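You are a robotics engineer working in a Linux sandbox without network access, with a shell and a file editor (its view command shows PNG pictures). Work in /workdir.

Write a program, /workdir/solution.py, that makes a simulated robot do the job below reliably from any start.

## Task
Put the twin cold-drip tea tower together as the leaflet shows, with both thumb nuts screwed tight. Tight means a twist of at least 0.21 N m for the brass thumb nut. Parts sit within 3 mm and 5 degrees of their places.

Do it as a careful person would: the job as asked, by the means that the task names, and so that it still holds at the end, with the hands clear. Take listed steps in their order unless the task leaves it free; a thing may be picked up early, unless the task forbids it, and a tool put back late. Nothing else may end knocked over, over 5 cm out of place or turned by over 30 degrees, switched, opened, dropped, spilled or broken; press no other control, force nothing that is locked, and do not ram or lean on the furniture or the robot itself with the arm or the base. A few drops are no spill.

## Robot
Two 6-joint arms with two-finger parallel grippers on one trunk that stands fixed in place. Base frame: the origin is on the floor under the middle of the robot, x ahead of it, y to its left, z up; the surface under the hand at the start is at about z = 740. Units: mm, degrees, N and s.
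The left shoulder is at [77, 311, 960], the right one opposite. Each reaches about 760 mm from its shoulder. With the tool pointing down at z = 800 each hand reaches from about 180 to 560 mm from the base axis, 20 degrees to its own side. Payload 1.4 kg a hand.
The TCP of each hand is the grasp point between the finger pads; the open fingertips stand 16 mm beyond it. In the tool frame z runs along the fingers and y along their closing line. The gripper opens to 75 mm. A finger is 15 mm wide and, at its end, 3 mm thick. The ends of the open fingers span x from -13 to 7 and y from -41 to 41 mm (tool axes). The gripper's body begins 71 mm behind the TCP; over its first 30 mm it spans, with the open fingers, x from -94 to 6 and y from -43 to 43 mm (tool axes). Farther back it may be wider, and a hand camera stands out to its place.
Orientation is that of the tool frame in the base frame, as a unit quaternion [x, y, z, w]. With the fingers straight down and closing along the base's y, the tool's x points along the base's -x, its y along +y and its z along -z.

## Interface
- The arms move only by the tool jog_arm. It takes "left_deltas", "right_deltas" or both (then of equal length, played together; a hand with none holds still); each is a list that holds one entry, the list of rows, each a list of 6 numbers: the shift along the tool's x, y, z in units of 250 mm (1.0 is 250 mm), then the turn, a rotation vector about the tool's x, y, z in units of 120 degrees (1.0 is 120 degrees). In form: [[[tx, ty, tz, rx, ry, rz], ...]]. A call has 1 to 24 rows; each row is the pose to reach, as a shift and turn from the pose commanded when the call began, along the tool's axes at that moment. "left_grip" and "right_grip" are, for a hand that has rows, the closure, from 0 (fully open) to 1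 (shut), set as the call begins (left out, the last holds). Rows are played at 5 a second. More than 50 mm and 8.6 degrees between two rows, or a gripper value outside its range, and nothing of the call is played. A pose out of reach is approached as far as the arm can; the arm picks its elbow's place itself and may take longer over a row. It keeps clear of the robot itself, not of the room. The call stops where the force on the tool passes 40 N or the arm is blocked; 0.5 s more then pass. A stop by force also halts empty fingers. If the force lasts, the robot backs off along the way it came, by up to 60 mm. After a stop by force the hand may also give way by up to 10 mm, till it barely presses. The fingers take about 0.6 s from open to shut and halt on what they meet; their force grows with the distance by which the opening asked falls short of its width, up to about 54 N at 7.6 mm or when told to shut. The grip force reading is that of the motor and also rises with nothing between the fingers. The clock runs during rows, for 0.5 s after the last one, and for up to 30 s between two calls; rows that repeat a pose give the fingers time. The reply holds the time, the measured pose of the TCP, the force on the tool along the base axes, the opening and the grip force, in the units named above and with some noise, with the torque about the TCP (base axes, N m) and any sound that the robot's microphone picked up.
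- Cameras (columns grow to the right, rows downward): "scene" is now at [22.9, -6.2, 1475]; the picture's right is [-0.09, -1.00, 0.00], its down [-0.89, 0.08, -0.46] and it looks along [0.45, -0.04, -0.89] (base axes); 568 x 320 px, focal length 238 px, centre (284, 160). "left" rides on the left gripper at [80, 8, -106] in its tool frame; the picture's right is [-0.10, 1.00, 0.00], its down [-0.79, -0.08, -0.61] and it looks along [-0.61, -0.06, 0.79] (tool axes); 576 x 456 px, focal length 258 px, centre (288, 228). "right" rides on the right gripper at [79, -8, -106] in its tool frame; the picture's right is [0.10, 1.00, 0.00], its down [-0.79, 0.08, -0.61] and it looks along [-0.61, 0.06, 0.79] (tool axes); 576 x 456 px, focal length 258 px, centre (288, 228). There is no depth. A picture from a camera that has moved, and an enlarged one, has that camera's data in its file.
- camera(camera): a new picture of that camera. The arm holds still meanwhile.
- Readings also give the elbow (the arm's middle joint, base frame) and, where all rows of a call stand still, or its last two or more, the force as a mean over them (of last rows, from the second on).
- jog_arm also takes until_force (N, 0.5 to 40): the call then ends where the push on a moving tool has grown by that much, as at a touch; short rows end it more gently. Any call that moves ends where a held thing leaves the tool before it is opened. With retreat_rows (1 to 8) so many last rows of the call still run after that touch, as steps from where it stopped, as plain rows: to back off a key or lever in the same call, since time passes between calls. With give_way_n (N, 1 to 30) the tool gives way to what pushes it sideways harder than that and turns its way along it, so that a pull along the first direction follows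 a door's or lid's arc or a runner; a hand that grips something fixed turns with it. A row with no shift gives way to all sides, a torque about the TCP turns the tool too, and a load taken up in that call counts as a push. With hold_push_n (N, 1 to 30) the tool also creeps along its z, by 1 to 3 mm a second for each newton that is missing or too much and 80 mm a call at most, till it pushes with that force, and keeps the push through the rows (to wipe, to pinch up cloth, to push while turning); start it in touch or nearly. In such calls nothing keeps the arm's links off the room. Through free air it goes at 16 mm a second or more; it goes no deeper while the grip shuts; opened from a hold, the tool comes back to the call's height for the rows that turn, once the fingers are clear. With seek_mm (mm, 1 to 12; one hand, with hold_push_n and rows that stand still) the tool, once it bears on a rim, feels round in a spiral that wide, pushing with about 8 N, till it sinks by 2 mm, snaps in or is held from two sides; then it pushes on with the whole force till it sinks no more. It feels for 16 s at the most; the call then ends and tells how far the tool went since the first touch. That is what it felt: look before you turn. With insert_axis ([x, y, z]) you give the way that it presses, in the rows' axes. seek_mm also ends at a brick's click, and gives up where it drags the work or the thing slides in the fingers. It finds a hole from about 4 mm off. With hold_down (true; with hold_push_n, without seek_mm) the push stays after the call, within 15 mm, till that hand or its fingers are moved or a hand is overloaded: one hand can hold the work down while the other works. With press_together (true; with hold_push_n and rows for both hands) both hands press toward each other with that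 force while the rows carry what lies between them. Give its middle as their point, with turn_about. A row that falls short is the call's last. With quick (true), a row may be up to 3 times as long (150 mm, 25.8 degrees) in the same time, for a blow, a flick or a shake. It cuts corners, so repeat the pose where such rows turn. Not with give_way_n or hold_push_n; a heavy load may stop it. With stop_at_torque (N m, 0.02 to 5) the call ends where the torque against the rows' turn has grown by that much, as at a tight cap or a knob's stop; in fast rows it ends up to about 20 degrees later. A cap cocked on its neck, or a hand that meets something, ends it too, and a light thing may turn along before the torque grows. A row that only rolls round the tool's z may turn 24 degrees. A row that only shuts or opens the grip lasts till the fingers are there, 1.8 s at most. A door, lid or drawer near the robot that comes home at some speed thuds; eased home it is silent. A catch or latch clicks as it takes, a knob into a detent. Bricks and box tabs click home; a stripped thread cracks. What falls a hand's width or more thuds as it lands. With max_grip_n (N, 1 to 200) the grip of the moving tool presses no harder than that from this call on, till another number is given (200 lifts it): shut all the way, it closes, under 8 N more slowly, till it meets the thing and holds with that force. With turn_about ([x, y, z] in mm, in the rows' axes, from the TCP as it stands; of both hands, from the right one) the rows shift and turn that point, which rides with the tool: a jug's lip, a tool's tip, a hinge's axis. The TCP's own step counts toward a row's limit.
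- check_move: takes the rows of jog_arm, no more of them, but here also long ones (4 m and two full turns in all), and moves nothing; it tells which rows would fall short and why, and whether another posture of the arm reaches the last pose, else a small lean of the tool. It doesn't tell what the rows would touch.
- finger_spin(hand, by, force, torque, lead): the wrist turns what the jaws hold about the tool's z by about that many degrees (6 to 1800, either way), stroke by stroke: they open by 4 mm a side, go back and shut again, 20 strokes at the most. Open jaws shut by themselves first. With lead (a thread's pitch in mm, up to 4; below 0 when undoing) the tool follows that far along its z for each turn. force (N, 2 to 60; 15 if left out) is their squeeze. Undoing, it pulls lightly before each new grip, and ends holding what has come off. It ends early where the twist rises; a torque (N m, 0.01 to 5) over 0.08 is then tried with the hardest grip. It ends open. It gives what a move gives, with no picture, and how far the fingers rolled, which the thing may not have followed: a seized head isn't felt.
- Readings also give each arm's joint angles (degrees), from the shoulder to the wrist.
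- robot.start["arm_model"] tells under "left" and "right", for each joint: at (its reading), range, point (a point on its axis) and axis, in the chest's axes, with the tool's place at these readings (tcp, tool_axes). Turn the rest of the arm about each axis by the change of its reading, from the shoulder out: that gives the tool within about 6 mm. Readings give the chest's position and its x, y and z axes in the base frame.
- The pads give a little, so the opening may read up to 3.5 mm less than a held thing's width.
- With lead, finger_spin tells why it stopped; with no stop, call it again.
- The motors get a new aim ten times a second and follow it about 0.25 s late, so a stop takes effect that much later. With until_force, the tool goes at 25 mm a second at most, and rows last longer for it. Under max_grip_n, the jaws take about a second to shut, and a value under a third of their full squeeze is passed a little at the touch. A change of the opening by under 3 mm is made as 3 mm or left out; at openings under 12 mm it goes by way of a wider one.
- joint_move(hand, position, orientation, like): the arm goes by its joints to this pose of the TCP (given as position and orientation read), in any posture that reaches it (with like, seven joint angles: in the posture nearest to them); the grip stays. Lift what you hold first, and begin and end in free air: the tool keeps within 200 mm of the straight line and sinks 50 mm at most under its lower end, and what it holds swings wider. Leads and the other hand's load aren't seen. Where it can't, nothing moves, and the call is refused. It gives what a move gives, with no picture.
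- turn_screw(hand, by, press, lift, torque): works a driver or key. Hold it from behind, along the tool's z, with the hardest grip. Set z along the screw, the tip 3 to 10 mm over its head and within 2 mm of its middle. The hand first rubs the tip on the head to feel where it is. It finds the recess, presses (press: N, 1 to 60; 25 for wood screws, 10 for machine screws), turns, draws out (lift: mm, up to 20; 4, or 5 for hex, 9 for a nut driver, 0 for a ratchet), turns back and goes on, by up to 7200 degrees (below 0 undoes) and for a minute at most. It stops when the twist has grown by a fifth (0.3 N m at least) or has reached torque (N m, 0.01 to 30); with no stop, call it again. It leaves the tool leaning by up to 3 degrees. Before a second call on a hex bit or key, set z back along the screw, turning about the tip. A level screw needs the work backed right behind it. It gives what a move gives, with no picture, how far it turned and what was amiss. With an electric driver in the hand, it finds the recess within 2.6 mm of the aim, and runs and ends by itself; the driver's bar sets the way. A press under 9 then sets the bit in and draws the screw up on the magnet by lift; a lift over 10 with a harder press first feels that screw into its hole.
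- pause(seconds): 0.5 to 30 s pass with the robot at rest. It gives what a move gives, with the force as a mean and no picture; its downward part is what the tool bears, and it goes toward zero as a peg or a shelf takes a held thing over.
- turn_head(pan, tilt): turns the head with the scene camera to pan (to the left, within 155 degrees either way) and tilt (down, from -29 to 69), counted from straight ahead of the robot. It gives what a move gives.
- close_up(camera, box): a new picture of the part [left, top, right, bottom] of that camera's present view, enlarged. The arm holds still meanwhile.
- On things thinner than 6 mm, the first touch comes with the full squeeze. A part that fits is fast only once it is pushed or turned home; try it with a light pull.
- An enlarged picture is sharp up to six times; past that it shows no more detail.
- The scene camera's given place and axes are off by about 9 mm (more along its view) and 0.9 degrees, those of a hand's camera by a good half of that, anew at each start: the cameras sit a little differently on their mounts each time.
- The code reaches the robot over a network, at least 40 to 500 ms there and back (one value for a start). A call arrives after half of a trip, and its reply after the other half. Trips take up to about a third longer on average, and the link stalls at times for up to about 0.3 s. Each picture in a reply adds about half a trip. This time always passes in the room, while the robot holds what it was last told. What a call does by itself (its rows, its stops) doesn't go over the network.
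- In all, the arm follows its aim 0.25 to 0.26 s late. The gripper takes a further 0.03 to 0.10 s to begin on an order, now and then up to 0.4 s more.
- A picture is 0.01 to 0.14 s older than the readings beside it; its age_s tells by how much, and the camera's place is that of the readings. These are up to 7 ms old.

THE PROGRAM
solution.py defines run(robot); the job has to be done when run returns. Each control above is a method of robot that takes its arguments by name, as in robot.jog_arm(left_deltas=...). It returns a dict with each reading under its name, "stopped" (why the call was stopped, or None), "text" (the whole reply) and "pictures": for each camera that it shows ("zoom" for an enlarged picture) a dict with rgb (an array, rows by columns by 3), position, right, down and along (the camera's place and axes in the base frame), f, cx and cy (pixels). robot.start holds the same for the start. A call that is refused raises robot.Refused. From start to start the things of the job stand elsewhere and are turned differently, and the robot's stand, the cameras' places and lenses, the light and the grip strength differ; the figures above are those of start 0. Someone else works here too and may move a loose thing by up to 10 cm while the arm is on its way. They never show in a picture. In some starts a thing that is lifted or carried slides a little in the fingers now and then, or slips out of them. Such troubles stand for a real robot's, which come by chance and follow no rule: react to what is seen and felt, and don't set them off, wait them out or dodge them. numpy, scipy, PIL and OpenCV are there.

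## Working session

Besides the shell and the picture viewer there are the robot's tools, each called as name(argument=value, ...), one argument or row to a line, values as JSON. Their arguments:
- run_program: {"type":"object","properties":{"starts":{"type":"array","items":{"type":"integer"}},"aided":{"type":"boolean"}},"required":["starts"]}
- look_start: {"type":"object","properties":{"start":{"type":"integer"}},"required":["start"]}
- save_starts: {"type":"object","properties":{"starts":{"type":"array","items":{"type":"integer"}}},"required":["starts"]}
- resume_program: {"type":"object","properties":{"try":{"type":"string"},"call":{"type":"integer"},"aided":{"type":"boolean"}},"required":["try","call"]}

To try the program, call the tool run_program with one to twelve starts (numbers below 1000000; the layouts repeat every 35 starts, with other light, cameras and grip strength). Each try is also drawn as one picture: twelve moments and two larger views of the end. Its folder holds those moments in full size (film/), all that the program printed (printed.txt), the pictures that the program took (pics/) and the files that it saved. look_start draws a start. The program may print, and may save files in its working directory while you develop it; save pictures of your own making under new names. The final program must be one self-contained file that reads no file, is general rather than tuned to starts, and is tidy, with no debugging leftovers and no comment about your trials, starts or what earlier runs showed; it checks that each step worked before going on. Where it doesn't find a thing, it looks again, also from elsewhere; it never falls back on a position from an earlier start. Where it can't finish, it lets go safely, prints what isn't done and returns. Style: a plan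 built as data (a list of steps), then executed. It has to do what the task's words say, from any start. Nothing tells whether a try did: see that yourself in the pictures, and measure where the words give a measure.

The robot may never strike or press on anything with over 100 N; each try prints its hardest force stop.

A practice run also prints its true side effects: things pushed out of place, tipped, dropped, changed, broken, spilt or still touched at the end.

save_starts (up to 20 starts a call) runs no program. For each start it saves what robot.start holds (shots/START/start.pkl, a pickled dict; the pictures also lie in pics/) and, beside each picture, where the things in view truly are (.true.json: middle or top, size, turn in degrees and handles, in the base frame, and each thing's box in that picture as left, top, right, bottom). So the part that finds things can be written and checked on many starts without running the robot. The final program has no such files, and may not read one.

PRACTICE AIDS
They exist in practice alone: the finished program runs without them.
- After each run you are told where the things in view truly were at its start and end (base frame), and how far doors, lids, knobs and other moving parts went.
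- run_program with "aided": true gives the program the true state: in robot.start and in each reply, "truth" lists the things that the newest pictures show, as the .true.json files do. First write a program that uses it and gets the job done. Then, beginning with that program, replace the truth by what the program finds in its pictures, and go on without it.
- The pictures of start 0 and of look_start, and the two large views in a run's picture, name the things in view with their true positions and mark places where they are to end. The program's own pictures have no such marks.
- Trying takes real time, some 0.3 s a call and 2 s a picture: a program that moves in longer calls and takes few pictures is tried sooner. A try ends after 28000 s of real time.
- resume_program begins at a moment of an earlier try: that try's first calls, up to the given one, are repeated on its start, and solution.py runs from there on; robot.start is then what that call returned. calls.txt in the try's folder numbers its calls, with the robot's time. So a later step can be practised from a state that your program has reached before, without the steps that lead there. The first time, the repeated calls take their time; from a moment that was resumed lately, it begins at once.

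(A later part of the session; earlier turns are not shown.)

```bash
cd /workdir; grep -n "" runs/042_start452/out.txt | tail -120 | cut -c1-200
```

```text
360:  #370 head -0.48 0.14
361:  #370    flipped False
362:  #378    locate shelf 2 [0.96 0.93] [261 198]
363:  #378    locate shelf 7 [0.95 0.94] [260 198]
364:  #378 sight sh:0.93/198 TW:0.37/198 | sh:0.95/263 TW:0.66/170
365:  #378 doubt [0.64 0.65 0.66] grip change [-1.58 -0.59 2.04 -0.47 2.68 0.5]
366:  #378 head -0.48 0.14
367:  #378 hover 26.10 8.38 [12.85 -17.47 144.05 -1.03 -3.26 2.57]
368:  #378    flipped False
369:  #386    locate shelf 2 [0.98 0.94] [253 198]
370:  #386    locate shelf 7 [0.98 0.94] [253 198]
371:  #386 sight sh:0.94/198 TW:0.71/204 | sh:0.95/255 TW:0.62/171
372:  #386 doubt [0.35 0.25 0.31] grip change [1.5 -0.1 -1.77 -0.22 3.28 0.11]
373:  #386 head -0.48 0.14
374:  #386 hover 29.20 7.81 [19.71 -16.38 142.98 -0.41 -3.51 2.48]
375:  #386    flipped False
376:  #394    locate shelf 2 [0.97 0.96] [254 198]
377:  #394    locate shelf 7 [0.97 0.96] [255 200]
378:  #394 sight sh:0.96/200 TW:0.40/202 | sh:0.97/255 TW:0.63/157
379:  #394 doubt [0.64 0.64 0.65] grip change [-1.21 -0.27 1.58 -0.09 3.78 -0.19]
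380:  #394 head -0.48 0.14
381:  #394 hover 24.07 8.72 [11.75 -16.17 143.13 0.01 -3.89 2.37]
382:  #395 lower 135.00 139.50 height 143.05 [15.61 -15.14 142.74 0.57 0.18 2.55] [1.2 10.9 5.3]
383:  #397 lower 135.00 139.50 height 145.59 [15.21 -15.18 144.01 0.23 0.81 2.18] [1.7 13.3 4.2]
384:  #399 lower 135.00 139.50 height 142.47 [15.03 -15 142.4 0.15 -0.03 2.28] [1.8 12 5.7]
385:  #401    locate shelf 2 [0.96 0.96] [259 206]
386:  #401    locate shelf 7 [0.97 0.96] [259 206]
387:  #401 sight sh:0.96/205 TW:0.81/223 | sh:0.92/265 TW:0.57/159
388:  #401 doubt [0.34 0.31 0.37] grip change [0.56 0.19 -1.84 0 2.06 -0.2]
389:  #401 head -0.48 0.14
390:  #401 entered? [30.48 141.99] 142.00
391:  #403    locate shelf 2 [0.96 0.96] [259 206]
392:  #403    locate shelf 7 [0.96 0.96] [259 206]
393:  #403 sight sh:0.96/205 TW:0.78/257 | sh:0.92/264 TW:0.63/141
394:  #403 doubt [0.34 0.26 0.34] grip change [-0.07 0.1 0.09 0.04 -0.01 -0.08]
395:  #403 head -0.48 0.14
396:  #403    flipped False
397:  #411    locate shelf 2 [0.96 0.92] [255 206]
398:  #411    locate shelf 7 [0.95 0.92] [255 206]
399:  #411 sight sh:0.92/206 TW:0.35/211 | sh:0.95/255 TW:0.62/134
400:  #411 doubt [0.63 0.65 0.65] grip change [-0.65 0.22 1.46 0.2 4.93 -0.18]
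401:  #411 head -0.48 0.14
402:  #411 hover 23.96 10.97 [13.14 -16.17 143.84 -0.54 -4.69 1.81]
403:  #411    flipped False
404:  #419    locate shelf 2 [0.94 0.96] [240 210]
405:  #419    locate shelf 7 [0.94 0.96] [239 211]
406:  #419 sight sh:0.95/212 TW:0.43/204 | sh:0.95/240 TW:0.58/121
407:  #419 doubt [0.37 0.36 0.41] grip change [-0.78 -0.12 1.08 -0.2 5.64 -0.2]
408:  #419 head -0.48 0.14
409:  #419 hover 24.48 12.79 [15.16 -14.6 144.43 -0.36 -5.32 2.12]
410:  #419    flipped False
411:  #427    locate shelf 2 [0.92 0.96] [230 212]
412:  #427    locate shelf 7 [0.92 0.96] [233 212]
413:  #427 sight sh:0.95/212 TW:0.44/200 | sh:0.91/229 TW:0.54/117
414:  #427 doubt [0.32 0.31 0.37] grip change [-1.11 -0.23 0.22 0.06 4.52 -0.02]
415:  #427 head -0.48 0.14
416:  #427 hover 23.79 9.17 [15.66 -13.59 142.45 -0.08 -4.46 2.02]
417:  #428 lower 135.00 139.50 height 146.17 [15.61 -13.71 145.08 -0.75 0.55 1.91] [-1 11.4 3.8]
418:  #430 lower 135.00 139.50 height 146.51 [15.59 -13.64 145.28 -1.15 0.61 1.97] [-0.2 10.4 4]
419:  #432 lower 135.00 139.50 height 146.33 [14.7 -13.53 145.04 -0.87 0.65 1.9] [-0.8 11.1 4.5]
420:  #434    locate shelf 2 [0.91 0.96] [228 216]
421:  #434    locate shelf 7 [0.91 0.96] [228 216]
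422:  #434 sight sh:0.95/216 TW:0.44/211 | sh:0.90/229 TW:0.58/118
423:  #434 doubt [0.32 0.32 0.38] grip change [0.06 0.42 -0.58 -0 3.28 -0.22]
424:  #434 head -0.48 0.14
425:  #434 entered? [22.77 143.18] 142.00
426:  #436    locate shelf 2 [0.91 0.96] [227 218]
427:  #436    locate shelf 7 [0.91 0.96] [227 218]
428:  #436 sight sh:0.95/218 TW:0.44/234 | sh:0.91/228 TW:0.71/104
429:  #436 doubt [0.41 0.39 0.44] grip change [-0.06 0.18 0.02 0.01 -0.01 -0]
430:  #436 head -0.48 0.14
431:  #436    flipped False
432:  #444    locate shelf 2 [0.88 0.95] [204 216]
433:  #444    locate shelf 7 [0.88 0.95] [204 216]
434:  #444 sight sh:0.95/216 TW:0.46/205 | sh:0.88/205 TW:0.65/107
435:  #444 doubt [0.37 0.37 0.41] grip change [-0.87 -0.13 0.23 -0.14 3.87 0.22]
436:  #444 head -0.48 0.14
437:  #444 hover 20.32 7.44 [13.95 -11.02 141.71 0.27 -3.95 1.77]
438:  #444    flipped False
439:fit part: shelf at 0 mm along, 122 mm up: something is in the left hand's way
440:fit part: shelf at 0 mm along, 122 mm up: the left arm fell short
441:fit part: shelf at 0 mm along, 122 mm up: the left arm fell short
442:fit part: shelf at 0 mm along, 122 mm up: the left arm fell short
443:fit part: shelf at 0 mm along, 122 mm up: the left arm fell short
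444:fit part: shelf at 0 mm along, 122 mm up: the left arm fell short
445:fit part: shelf at 0 mm along, 122 mm up: the left arm fell short
446:fit part: shelf at 0 mm along, 122 mm up: the left arm fell short
447:fit part: shelf at 0 mm along, 122 mm up: the left arm fell short
448:fit part: shelf at 0 mm along, 122 mm up: the left arm fell short
449:fit part: shelf at 0 mm along, 122 mm up: the left arm fell short
450:fit part: shelf at 0 mm along, 122 mm up: the left arm fell short
451:fit part: shelf at 0 mm along, 122 mm up: the left arm fell short
452:fit part: shelf at 0 mm along, 122 mm up: the left arm fell short
453:fit part: shelf at 0 mm along, 122 mm up: the left arm fell short
454:fit part: shelf at 0 mm along, 122 mm up: the left arm fell short
455:GAVE UP
456:Traceback (most recent call last):
457:  File "solution.py", line 2633, in run
458:    print('GAVE UP');free_hands(rig,PLAN[k]);break
459:                     ~~~~~~~~~~^^^^^^^^^^^^^
460:  File "solution.py", line 2509, in free_hands
461:    set_aside(rig, hand)
462:    ~~~~~~~~~^^^^^^^^^^^
463:  File "solution.py", line 2091, in set_aside
464:    put_down(rig, hand, hand.origin)
465:    ~~~~~~~~^^^^^^^^^^^^^^^^^^^^^^^^
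466:  File "solution.py", line 2064, in put_down
467:    rig.travel(hand, hand.angles_for(moved(T, 35 * UP) @ inverse(hand.grip)))
468:    ~~~~~~~~~~^^^^^^^^^^^^^^^^^^^^^^^^^^^^^^^^^^^^^^^^^^^^^^^^^^^^^^^^^^^^^^^
469:  File "solution.py", line 960, in travel
470:    self.swing(hand, self.route(hand, goal, max(hand.width, opening or 0), margin), opening)
471:    ~~~~~~~~~~^^^^^^^^^^^^^^^^^^^^^^^^^^^^^^^^^^^^^^^^^^^^^^^^^^^^^^^^^^^^^^^^^^^^^^^^^^^^^^
472:  File "solution.py", line 888, in swing
473:    return self.play(hand, np.vstack(legs), opening)
474:           ~~~~~~~~~^^^^^^^^^^^^^^^^^^^^^^^^^^^^^^^^
475:  File "solution.py", line 862, in play
476:    raise Blocked(reply["stopped"] or f"the {hand.name} arm fell short")
477:<run_path>.Blocked: the left arm fell short
478:
479:END [#497 t962 real1363 cpu68 250MB]
```

```bash
cd /workdir; cat src/80_skills.py
```

```text
# ---------------------------------------------------------------------------- taking and leaving parts

LIGHT_GRIP, FULL_GRIP = 12, 200


def confirm(rig, hand, part):
    """Measures a resting part from close by, and forgets it if it is not there. One that is hidden is taken to lie as it did."""
    points = part.centre() + 1.25 * (part.corners() - part.centre())
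    fit, sightings = locate(rig, [rig.look(eye, points, 20 if eye else 8) for eye in (hand, None)], part, (3, 12),
                            either_way=not standing(part.T) and part.kind not in REVERSIBLE)
    TRACE(fit, "confirm")
    if sightings[0].count < 12 and (fit or sightings[1].count < 20):
        return
    if not fit or not sightings[0].used:
        refute(rig, part)
        raise Trouble(f"the {part.kind} is not where it was")
    fit.polish()
    NOTE("confirmed", twist_of(inverse(part.T) @ fit.pose(fit.anchor(part))))
    fit.commit()


def squared(grip, kind):
    """A grip as the flat fingers leave it: the part's axis lies midway between them."""
    axis = grip[:3, 2] * (1, 0, 1)
    turn = turn_onto(grip[:3, 1], np.array([0, np.sign(grip[1, 1]), 0])) if kind == "shelf" else turn_onto(grip[:3, 2], axis)
    grip = pose(turn) @ grip
    return moved(grip, (0, -grip[1, 3], 0))


def approach(rig, hand, part, T, back, opening):
    """Goes near a resting part, measures it, and comes from behind to a tool pose that is given in the part's frame."""
    believed = part.T
    rig.travel(rig.other(hand), PARKED)
    rig.travel(hand, hand.angles_for(moved(believed @ T, STANDOFF * back + 4 * UP)), opening)
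    confirm(rig, hand, part)
    if np.linalg.norm(part.T[:3, 3] - believed[:3, 3]) > 10 or angle_between(part.T[:3, 2], believed[:3, 2]) > 15 * DEG:
        raise Trouble(f"the {part.kind} has moved")
    rig.glide(hand, moved(part.T @ T, 35 * back + 3 * UP), 15)
    rig.settle(hand, moved(part.T @ T, 22 * back + 2 * UP), back, 1.3)
    rig.glide(hand, part.T @ T, 5)
    NOTE("at grasp", twist_of(inverse(part.T @ T) @ hand.tool()))
    if np.linalg.norm((hand.tool() - part.T @ T)[:3, 3]) > 5 + 0.5 * rig.variety:
        rig.barred.append(part.T @ T)
        rig.glide(hand, moved(part.T @ T, STANDOFF * back + 4 * UP))
        raise Trouble(f"something keeps the hand from the {part.kind}")


def draw_out(rig, parts):
    """Shifts a part that no hand can take with the shut fingertips. Unless it is a shelf by the deck, it is first measured anew."""
    part = max(parts, key=lambda thing: thing.centre()[0] * (thing.centre()[0] < 270))
    hooked = part.kind == "shelf" and part.centre()[0] < 270
    if not hooked and part.second_looks < 2:
        for part in parts:
            part.second_looks += 1
            for view in look_closely(rig, part.corners()[::5], 130):
                confirm(rig, view.hand, part)
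        raise Trouble(f"no hand can take the {part.kind} to its place")
    plan = plan_drag(rig, part) if hooked else plan_nudge(rig, part)
    if not plan:
        refute(rig, part)
        raise Trouble(f"no hand can take the {part.kind} or shift it")
    hand, T, back, pull, slide = plan
    approach(rig, hand, part, inverse(part.T) @ T, back, 0)
    hand.bias = np.zeros(6)
    rig.glide(hand, moved(hand.wanted(), pull), 4)
    part.T = slide @ part.T
    rig.glide(hand, moved(hand.wanted(), 25 * back - 4 * unit(pull)), 5)
    back_off(rig, hand)
    confirm(rig, hand, part)


def take(rig, part, grasp):
    """Goes to a part, measures it, and shuts the fingers on it."""
    hand, opening, part.T = grasp.hand, opening_for(grasp.hold), grasp.source
    NOTE("grasp", hand.name, grasp.merit, grasp.ease, part.T[:3, 3], grasp.hold, float(np.degrees(np.arctan2(np.hypot(*grasp.pick[:2, 2]), -grasp.pick[2, 2]))), grasp.pick[:3, 3], grasp.target[:3, 3])
    approach(rig, hand, part, grasp.pick, grasp.back, opening)
    rig.set_opening(hand, 0, max_grip_n=FULL_GRIP)
    NOTE("shut", twist_of(inverse(part.T @ grasp.pick) @ hand.tool()), hand.width)
    width = hand.width
    if abs(width - grasp.hold.width) > 5:
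        rig.set_opening(hand, opening)
        rig.glide(hand, moved(part.T @ grasp.pick, STANDOFF * grasp.back + 4 * UP))
        (refute if width < EMPTY else forget)(rig, part)
        raise Trouble(f"the fingers missed the {part.kind}")
    part.T = part.T @ grasp.pick @ inverse(grasp.place)
    hand.held, hand.grip, hand.bias = part, squared(inverse(hand.tool()) @ part.T, part.kind), hand.aim - hand.q
    hand.origin = None if in_caddy(caddy_of(rig), part) else part.T


def check_grip(rig, hand, nearby=np.zeros((0, 3))):
    """Looks at the held part and at points around it. Gives the fit that tells how it lies in the fingers, and the views.

    A part that is all but hidden is taken to lie as it did."""
    views = [rig.look(eye, np.vstack([hand.held.corners(), nearby]), 14 if eye else 8) for eye in (hand, None)]
    fit, sightings = locate(rig, views, hand.held, (2, 7, 16))
    if not fit and max(s.count for s in sightings) > 20:
        KEEP_VIEW(rig, views[0], "lost")
        raise Trouble(f"the {hand.held.kind} cannot be made out between the fingers")
    return fit or Fit(rig), views


def back_off(rig, hand, without=None):
    """Draws the free hand back the way that has most room."""
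    obstacles = [thing for thing in rig.things if thing is not without]
    eases, ways = ease_of_leaving(rig, hand, hand.tool()[None], hand.width, obstacles)
    hand.bias = np.zeros(6)
    rig.glide(hand, moved(hand.tool(), (STANDOFF if eases[0] > -3 else 30) * ways[0] + 4 * UP), 9)


def let_go(rig, hand):
    """Takes the strain off a part that rests, opens the fingers and draws the hand back."""
    part, hand.held = hand.held, None
    rig.play(hand, np.array([hand.q, hand.q]))
    rig.set_opening(hand, min(FULL_WIDTH, hand.width + 14))
    back_off(rig, hand, part)


def lift_off(rig, hand):
    """Raises the held part from its rest. A needle locks in its hole if the wrist sags, so the sag of a pull is allowed for."""
    lift, start = MANNERS[hand.held.kind].lift, hand.tool()
    if hand.held.kind != "needle" or hand.origin is not None:
        return rig.glide(hand, moved(hand.wanted(), lift * UP), 8)
    hand.bias = np.zeros(6)
    for pull in (1.8, 3.2):
        for goal in np.linspace(15, lift, 4):
            q = hand.angles_for(moved(start, np.outer(np.linspace(hand.tool()[2, 3] - start[2, 3], goal, 7).clip(None, goal), UP)))
            rig.play(hand, q + hand.strain(q, pull * UP))
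            NOTE("pull", pull, goal, twist_of(inverse(pose(at=start[:3, 3])) @ hand.tool() @ inverse(pose(start[:3, :3]))), FORCE(hand))
            if hand.tool()[2, 3] - start[2, 3] < goal - 8 - 0.1 * goal:
                break
        else:
            return
    rig.glide(hand, start, 5)
    let_go(rig, hand)
    raise Trouble("the needle binds in its hole")


def put_down(rig, hand, T):
    """Carries the held part to a pose on the table and leaves it there."""
    part = hand.held
    rig.travel(hand, hand.angles_for(moved(T, 35 * UP) @ inverse(hand.grip)))
    try:
        check_grip(rig, hand)[0].commit()
    except Trouble:
        if rig.variety < 3:
            raise
    rig.settle(hand, moved(T, 9 * UP) @ inverse(hand.grip), UP, 1.5, apply(hand.grip, key_points(part.kind)))
    rig.glide(hand, moved(T, -4 * UP) @ inverse(hand.grip), 2)
    part.T = pose(T[:3, :3], (*part.T[:2, 3], T[2, 3]))
    NOTE("put down", twist_of(inverse(T) @ hand.tool() @ hand.grip))
    let_go(rig, hand)


def set_aside(rig, hand):
    """Puts the held part down wherever its grip allows, upright if it can be, or else back where it was."""
    part = hand.held
    rig.lost.add(part.kind)
    obstacles, sides = [thing for thing in rig.things if thing is not part], spin(2, np.arange(0, 360, 15) * DEG)
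    for lying in [False] * (part.kind != "needle") + [True] * (part.kind != "shelf"):
        places = (free_places(rig, part, lying)[:600:3, None] @ (sides[::12] if part.kind == "shelf" else sides)).reshape(-1, 4, 4)
        places = places[np.abs((places @ inverse(hand.grip))[:, 2, 1]) < 0.15]
        places = places[np.sort(rig.random.permutation(len(places))[:1200])]
        eases = ease_of_visit(rig, hand, places @ inverse(hand.grip), 40, hand.width, hand.width + 14, obstacles)[0]
        if len(places) and eases.max() > 0:
            return put_down(rig, hand, places[np.minimum(eases, 8).argmax()])
    if hand.origin is None:
        raise Trouble(f"there is no place to put the {part.kind} down")
    put_down(rig, hand, hand.origin)


# ---------------------------------------------------------------------------- seating parts

class Rubbing(NamedTuple):
    radii: tuple      # at which the spiral begins and ends
    force: float
    depth: float      # how far below where the part hangs the spiral is aimed


SEEKING = Rubbing((1.5, 4.5), 1.5, 1), Rubbing((4.5, 8), 1.5, 1)
EASING = Rubbing((1.5, 2.5), 2.5, 6), Rubbing((3, 4.5), 2.5, 6)
# Where a part is tried, in mm from its seat toward the hand and across; the soft arm lets it slide away from the hand as it bears.
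AIMS = (0.6, 0), (0.6, 1.5), (0.6, -1.5), (2.2, 0), (-1, 0), (0.6, 0)


def place_of(rig, step):
    return rig.base.T @ shift(step.x, 0, step.z)


def built(rig, kind, step):
    """The part of a kind on the tower that is nearest to a step's place."""
    return min((t for t in rig.tower() if t.kind == kind), key=lambda t: np.linalg.norm(t.seat[:3, 3] - (step.x, 0, step.z)))


def seat_of(rig, step, centred=False):
    """Where the step's part has to enter, given where the part that takes it has come to be. If centred, only its height counts."""
    host, mouth = built(rig, step.host, step), np.array([step.x, 0, step.entry])
    off = apply(host.T @ inverse(host.seat), mouth) - apply(rig.base.T, mouth)
    return moved(place_of(rig, step), off * UP if centred else off)


def rise_of(step):
    """How far over its seat a part is brought."""
    return step.entry - step.z + 17


def key_points(kind):
    """The points of a part that have to be in line as it enters."""
    if kind == "shelf":
        return np.array([(-ROD_X, 0, 0), (ROD_X, 0, 0), (0, 60, 0)])
    return np.array([(0, 0, 0), (0, 0, 50)])


def offsets(part, seat):
    """How far to the side of a seat a part is, and how far above it its highest entering point."""
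    points = apply(inverse(seat) @ part.T, key_points(part.kind)[:2 if part.kind == "shelf" else 1])
    return np.hypot(np.abs(points[:, 0]) - ROD_X * (part.kind == "shelf"), points[:, 1]).max(), points[:, 2].max()


def entered(part, seat, step):
    aside, height = offsets(part, seat)
    return aside < 7 and height < step.entry - step.z - 2.5


def sight(rig, hand, step):
    """Measures the held part against the tower. Gives the step from true poses to the arm's own reckoning."""
    part, host = hand.held, built(rig, step.host, step)
    mouth = np.array([step.x, 0, min(step.entry - 20, part.T[2, 3] - TABLE)])
    fit, views = check_grip(rig, hand, apply(rig.base.T, around(mouth, 45)))
    tower = [fit.spot_tower(view, {host} - {rig.base}, least=0.4) for view in views]
    for view in views * (host is not rig.base):
        fit.spot(view, host, least=0.4)
    fit.polish()
    TRACE(fit, "sight")
    if not any(s.used for s in tower) and max(s.count for s in tower) > 150:
        raise Trouble("the tower is not where it was")
    NOTE("doubt", [fit.doubt(fit.place(part, views[0]), p, fit.anchor(host)) for p in key_points(part.kind)], "grip change", twist_of(fit.pose(fit.anchor(part)) @ inverse(hand.grip)))
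    fit.commit()
    if part.kind == "spacer":
        fit.trim_head()
    NOTE("head", float(twist_of(rig.head_error)[3] / DEG), float(rig.head_swing[3] / DEG))
    return hand.tool() @ inverse(fit.pose(fit.tool(hand, views[0])))


def line_up(rig, hand, step, aim):
    """Brings the held part to hover over its seat, shifted by the aim, and gives that pose of the seat in the arm's own reckoning."""
    points, manner = key_points(step.kind), MANNERS[step.kind]
    seat = moved(sight(rig, hand, step) @ seat_of(rig, step), aim)
    for _ in range(3):
        hover = moved(seat, (step.entry - step.z + manner.hover) * UP)
        rig.settle(hand, hover @ inverse(hand.grip), UP, 0.8 * manner.play, apply(hand.grip, points))
        seat = moved(sight(rig, hand, step) @ seat_of(rig, step), aim)
        NOTE("hover", *(offsets(hand.held, seat) - np.array([0, step.entry - step.z])), twist_of(inverse(seat) @ hand.held.T))
        if offsets(hand.held, seat)[0] < 1.3 * manner.play and angle_between(hand.held.T[:3, 2], UP) < 2.5 * DEG:
            break
    return seat


def rub(rig, hand, T, rubbing):
    """Presses down at a pose and circles about it in a widening spiral."""
    rows = np.arange(20)
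    reach, turn = np.interp(rows, (1, 4, 15, 18), (0, *rubbing.radii, 0)), rows + rig.random.uniform(0, 2 * np.pi)
    q = hand.angles_for(moved(T, np.c_[reach * np.cos(turn), reach * np.sin(turn), 0 * rows]))
    rig.play(hand, q + hand.bias + hand.strain(q, -rubbing.force * UP) * np.interp(rows, (-1, 2, 16, 19), (0, 1, 1, 0))[:, None])


def lower(rig, hand, seat, goal, enough, pace, rubbings):
    """Lowers the held part toward a height over its seat, rubbing it about where it hangs. True once it is low enough."""
    for rubbing in (*rubbings, None):
        rig.glide(hand, moved(seat, goal * UP) @ inverse(hand.grip), pace)
        aside, height = offsets(hand.held, seat)
        NOTE("lower", goal, enough, "height", height, twist_of(inverse(seat) @ hand.held.T), FORCE(hand))
        if height < enough or not rubbing:
            return height < enough and aside < 9
        rub(rig, hand, moved(seat, max(goal, height - rubbing.depth) * UP) @ inverse(hand.grip), rubbing)


def withdraw(rig, hand, seat, step):
    """Lifts the held part off its seat, level and in short stages. False if it hangs fast there."""
    aside, height = offsets(hand.held, seat)
    for goal in np.arange(height + 6, rise_of(step), 7) if aside < 15 else []:
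        T = moved(seat, goal * UP) @ inverse(hand.grip)
        if leeway(hand.angles_for(T)) < 0:
            break
        rig.glide(hand, T, 4)
        if offsets(hand.held, seat)[1] < goal - 11:
            return False
    if aside >= 15 or hand.held.kind != "shelf":
        return True
    for _ in range(3):
        holes = apply(inverse(sight(rig, hand, step) @ seat_of(rig, step)) @ hand.held.T, key_points("shelf")[:2])
        room = holes[:, 2].min() - (step.entry - step.z)
        if room > 2:
            return True
        rig.glide(hand, moved(hand.wanted(), min(10 - room, 15) * UP), 4)
    return False


def enter(rig, hand, step):
    """Lines the held part up and gets its lower end into or onto what takes it. Gives the arm's reckoning there."""
    depth, back = step.entry - step.z, unit(-hand.tool()[:3, 2] * (1, 1, 0))
    for aim in np.array(AIMS) @ [back, np.cross(UP, back)]:
        seat = line_up(rig, hand, step, aim)
        for sinking in (7, 12):
            sunk = lower(rig, hand, seat, max(depth - sinking, 0), depth - 2.5, 2, SEEKING)
            reckoning = sight(rig, hand, step)
            seat = reckoning @ seat_of(rig, step)
            NOTE("entered?", offsets(hand.held, seat), depth)
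            if entered(hand.held, seat, step):
                return reckoning
            if not sunk:
                break
        if not withdraw(rig, hand, seat, step):
            break
    raise Trouble(f"the {step.kind} does not enter")


def bring_home(rig, hand, step, reckoning):
    """Carries the entered part down to its seat, and pushes it toward the middle of its place."""
    for _ in range(4):
        place = reckoning @ seat_of(rig, step, centred=True)
        aside, height = offsets(hand.held, place)
        NOTE("home?", aside, height)
        if height > 2.5:
            for goal in [*np.arange(height - 15, 8, -50), 0]:
                if not lower(rig, hand, place, goal, goal + 9 if goal else 3.5, 6 if goal else 4, EASING):
                    break
        elif aside > 1.4 and step.kind != "nut":
            goal = hand.angles_for(moved(hand.tool(), (place[:3, 3] - hand.held.T[:3, 3]) * (1, 1, 0)))
            rig.play(hand, np.array([goal + share * LAG * np.tanh((goal - hand.q) / (0.1 * DEG)) for share in (0, 0.4, 0.7, 0.7)]))
        else:
            return
        reckoning = sight(rig, hand, step)
        if not entered(hand.held, reckoning @ seat_of(rig, step), step) and step.entry - step.z > 8:
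            raise Trouble(f"the {step.kind} has come out again")


def check_seat(rig, views, part, step):
    """Whether a part sits in its place, by the views and if need be by another look. If so, it now belongs to the tower."""
    for look in range(3):
        if look or len(views) < 2:
            views = views + look_closely(rig, part.corners()[::5], 60 + np.ptp(part.corners()[:, :2], axis=0).max() / 4, 0)
        part.seat = shift(step.x, 0, step.z)
        fit, _ = locate(rig, views, part, (3, 10), True)
        TRACE(fit, "seated")
        if fit:
            fit.polish()
            fit.commit()
            aside, height = offsets(part, seat_of(rig, step, centred=True))
            if part.kind != "shelf":
                aside = np.hypot(*apply(inverse(place_of(rig, step)), part.centre())[:2])
            NOTE("seated", aside, height, twist_of(inverse(place_of(rig, step)) @ part.T))
            if (aside < np.interp(rig.variety, (1.5, 3, 5), (1.9, 2.3, 3.2)) and height < (5 if part.kind == "nut" else 2.5)
                    and angle_between(part.T[:3, 2], UP) < 3.5 * DEG):
                part.seat = part.seat @ spin(2, heading(part.T) - heading(rig.base.T))
                return True
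        part.seat = None
    if not fit:
        forget(rig, part)
    return False


def surroundings(part):
    return np.vstack([part.corners(), around(part.T[:3, 3], 45)])


def fit_part(rig, step):
    """Fetches a part of the step's kind and seats it. One that is already at the seat comes first."""
    parts = [thing for thing in rig.loose() if thing.kind == step.kind]
    for part in parts:
        off = apply(inverse(place_of(rig, step)), part.centre())
        if np.hypot(*off[:2]) < 30 and off[2] > 0:
            if check_seat(rig, [rig.look(None, surroundings(part))], part, step):
                return
            parts = [part] * (part in rig.things)
    if not parts:
        raise Trouble(f"no {step.kind} is to be found")
    for _ in range(6):
        seat = seat_of(rig, step)
        option = plan_transfer(rig, parts, seat, rise_of(step))
        if not (option and option.ease > 0) and make_room(rig, parts, step):
            continue
        if not option:
            draw_out(rig, parts)
            continue
        part, grasp, hand, parts = option.part, option.grasp, option.grasp.hand, [option.part]
        take(rig, part, grasp)
        if entered(part, seat, step):
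            reckoning = sight(rig, hand, step)
            break
        lift_off(rig, hand)
        if grasp.target is seat:
            if not follow_tower(rig, rig.look(None, tower_corners(rig), 30)):
                raise Trouble("the tower is not where it was")
            rig.travel(hand, hand.angles_for(moved(seat_of(rig, step), rise_of(step) * UP) @ inverse(hand.grip)))
            reckoning = enter(rig, hand, step)
            break
        put_down(rig, hand, grasp.target)
    else:
        raise Trouble(f"the {step.kind} cannot be held so that it goes into place")
    bring_home(rig, hand, step, reckoning)
    let_go(rig, hand)
    part.T = seat_of(rig, step)
    if not check_seat(rig, [rig.look(eye, surroundings(part)) for eye in (hand, None)], part, step):
        raise Trouble(f"the {step.kind} is not seated")


# ---------------------------------------------------------------------------- screwing the nuts

THREAD, NUT_OPENING = 1.25, 48.0
TIGHT = 0.3           # N m; the 0.21 that is asked for, and a margin for the arm's reckoning


def gauge(rig, hand, nut):
    """The nut's height over its seat, and the step from true poses to the arm's own reckoning."""
    view = rig.look(hand, surroundings(nut))
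    fit, _ = locate(rig, [view], nut, (1.5, 2, 12), True)
    TRACE(fit, "gauge")
    if not fit:
        raise Trouble("the nut is not to be seen on its rod")
    fit.polish()
    fit.commit()
    return offsets(nut, rig.base.T @ nut.seat)[1], hand.tool() @ inverse(fit.pose(fit.tool(hand, view)))


def stroke(rig, hand, tools, height, press=0.0, **options):
    """Grips the nut, turns it through the tool poses, lets go and comes back. True if the twist stopped the turn."""
    turned, rows = np.array([twist_of(T @ inverse(tools[0]))[5] for T in tools]), np.arange(len(tools))
    q = hand.angles_for(moved(tools, np.outer(np.maximum(height + THREAD * turned / (2 * np.pi), 0), UP)))
    pressing, stop = hand.strain(q, -press * UP) * np.clip(np.minimum(rows, rows[::-1]) / 2, 0, 1)[:, None], None
    try:
        rig.play(hand, np.vstack([q[[0] * 4], q + pressing]), 0, **options)
    except Blocked as blocked:
        stop = blocked
    NOTE("stroke", str(stop), MOMENT(hand), FORCE(hand), hand.width, float(np.degrees(twist_of(hand.tool() @ inverse(tools[0]))[5])))
    gripped, back = 25 < hand.width < 33, q[np.abs(q - hand.q).max(1).argmin()::-max(1, int(ROW_TURN / abs(turned[1])))]
    if stop:
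        rig.set_opening(hand, NUT_OPENING)
    rig.play(hand, np.vstack([[hand.aim] * 3, back, q[:1]]), NUT_OPENING)
    if not gripped:
        raise Trouble("the fingers missed the nut")
    if stop and "stop_at_torque" not in options:
        raise stop
    return "torque" in str(stop)


def screw_tight(rig, step):
    """Runs a nut down its rod with a light grip, then twists it with the full grip till it resists twice in a row."""
    nut = built(rig, "nut", step)
    nut.seat = inverse(rig.base.T) @ seat_of(rig, step, centred=True)
    hand, tools, way = plan_stroke(rig, nut, NUT_OPENING)
    NOTE("stroke plan", hand.name, STROKE_STEP * (len(tools) - 1), float(np.degrees(np.arccos(-tools[0][2, 2]))))
    rig.travel(rig.other(hand), PARKED)
    rig.travel(hand, hand.angles_for(moved(tools[0], STANDOFF * way + 10 * UP)), NUT_OPENING)
    height, reckoning = gauge(rig, hand, nut)
    rig.glide(hand, reckoning @ moved(tools[0], height * UP), 6)
    fall, idle = THREAD * STROKE_STEP * (len(tools) - 1) / 360, 0
    for _ in range(40):
        before, (height, reckoning) = height, gauge(rig, hand, nut)
        idle = idle + 1 if before - height < 0.5 * fall else 0
        NOTE("nut height", height, idle)
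        if idle > 5:
            raise Trouble("the nut does not go down its thread")
        last = height < 1 or height < 2 and idle > 1
        for count in range(int((max(height, 0) + 0.3) / fall) + 1 if last else int(np.clip((height - 0.6) / fall, 1, 3))):
            stroke(rig, hand, reckoning @ tools, height - count * fall, min(idle, 3.0) + 0.5 * bool(idle), max_grip_n=LIGHT_GRIP)
        if last:
            break
    stops = []
    slow = rig.base.T @ nut.seat @ spin(2, -np.arange(20) * 1.25 * DEG) @ inverse(rig.base.T @ nut.seat) @ tools[0]
    while stops[-2:] != [True, True] and len(stops) < 14:
        rig.set_opening(hand, 0, max_grip_n=FULL_GRIP)
        stops.append(stroke(rig, hand, reckoning @ slow, 0, stop_at_torque=TIGHT))
    height, _ = gauge(rig, hand, nut)
    NOTE("nut end", height, str(stops))
    back_off(rig, hand, nut)
    if stops[-2:] != [True, True] or height > 1.5:
        raise Trouble("the nut is not tight")
```

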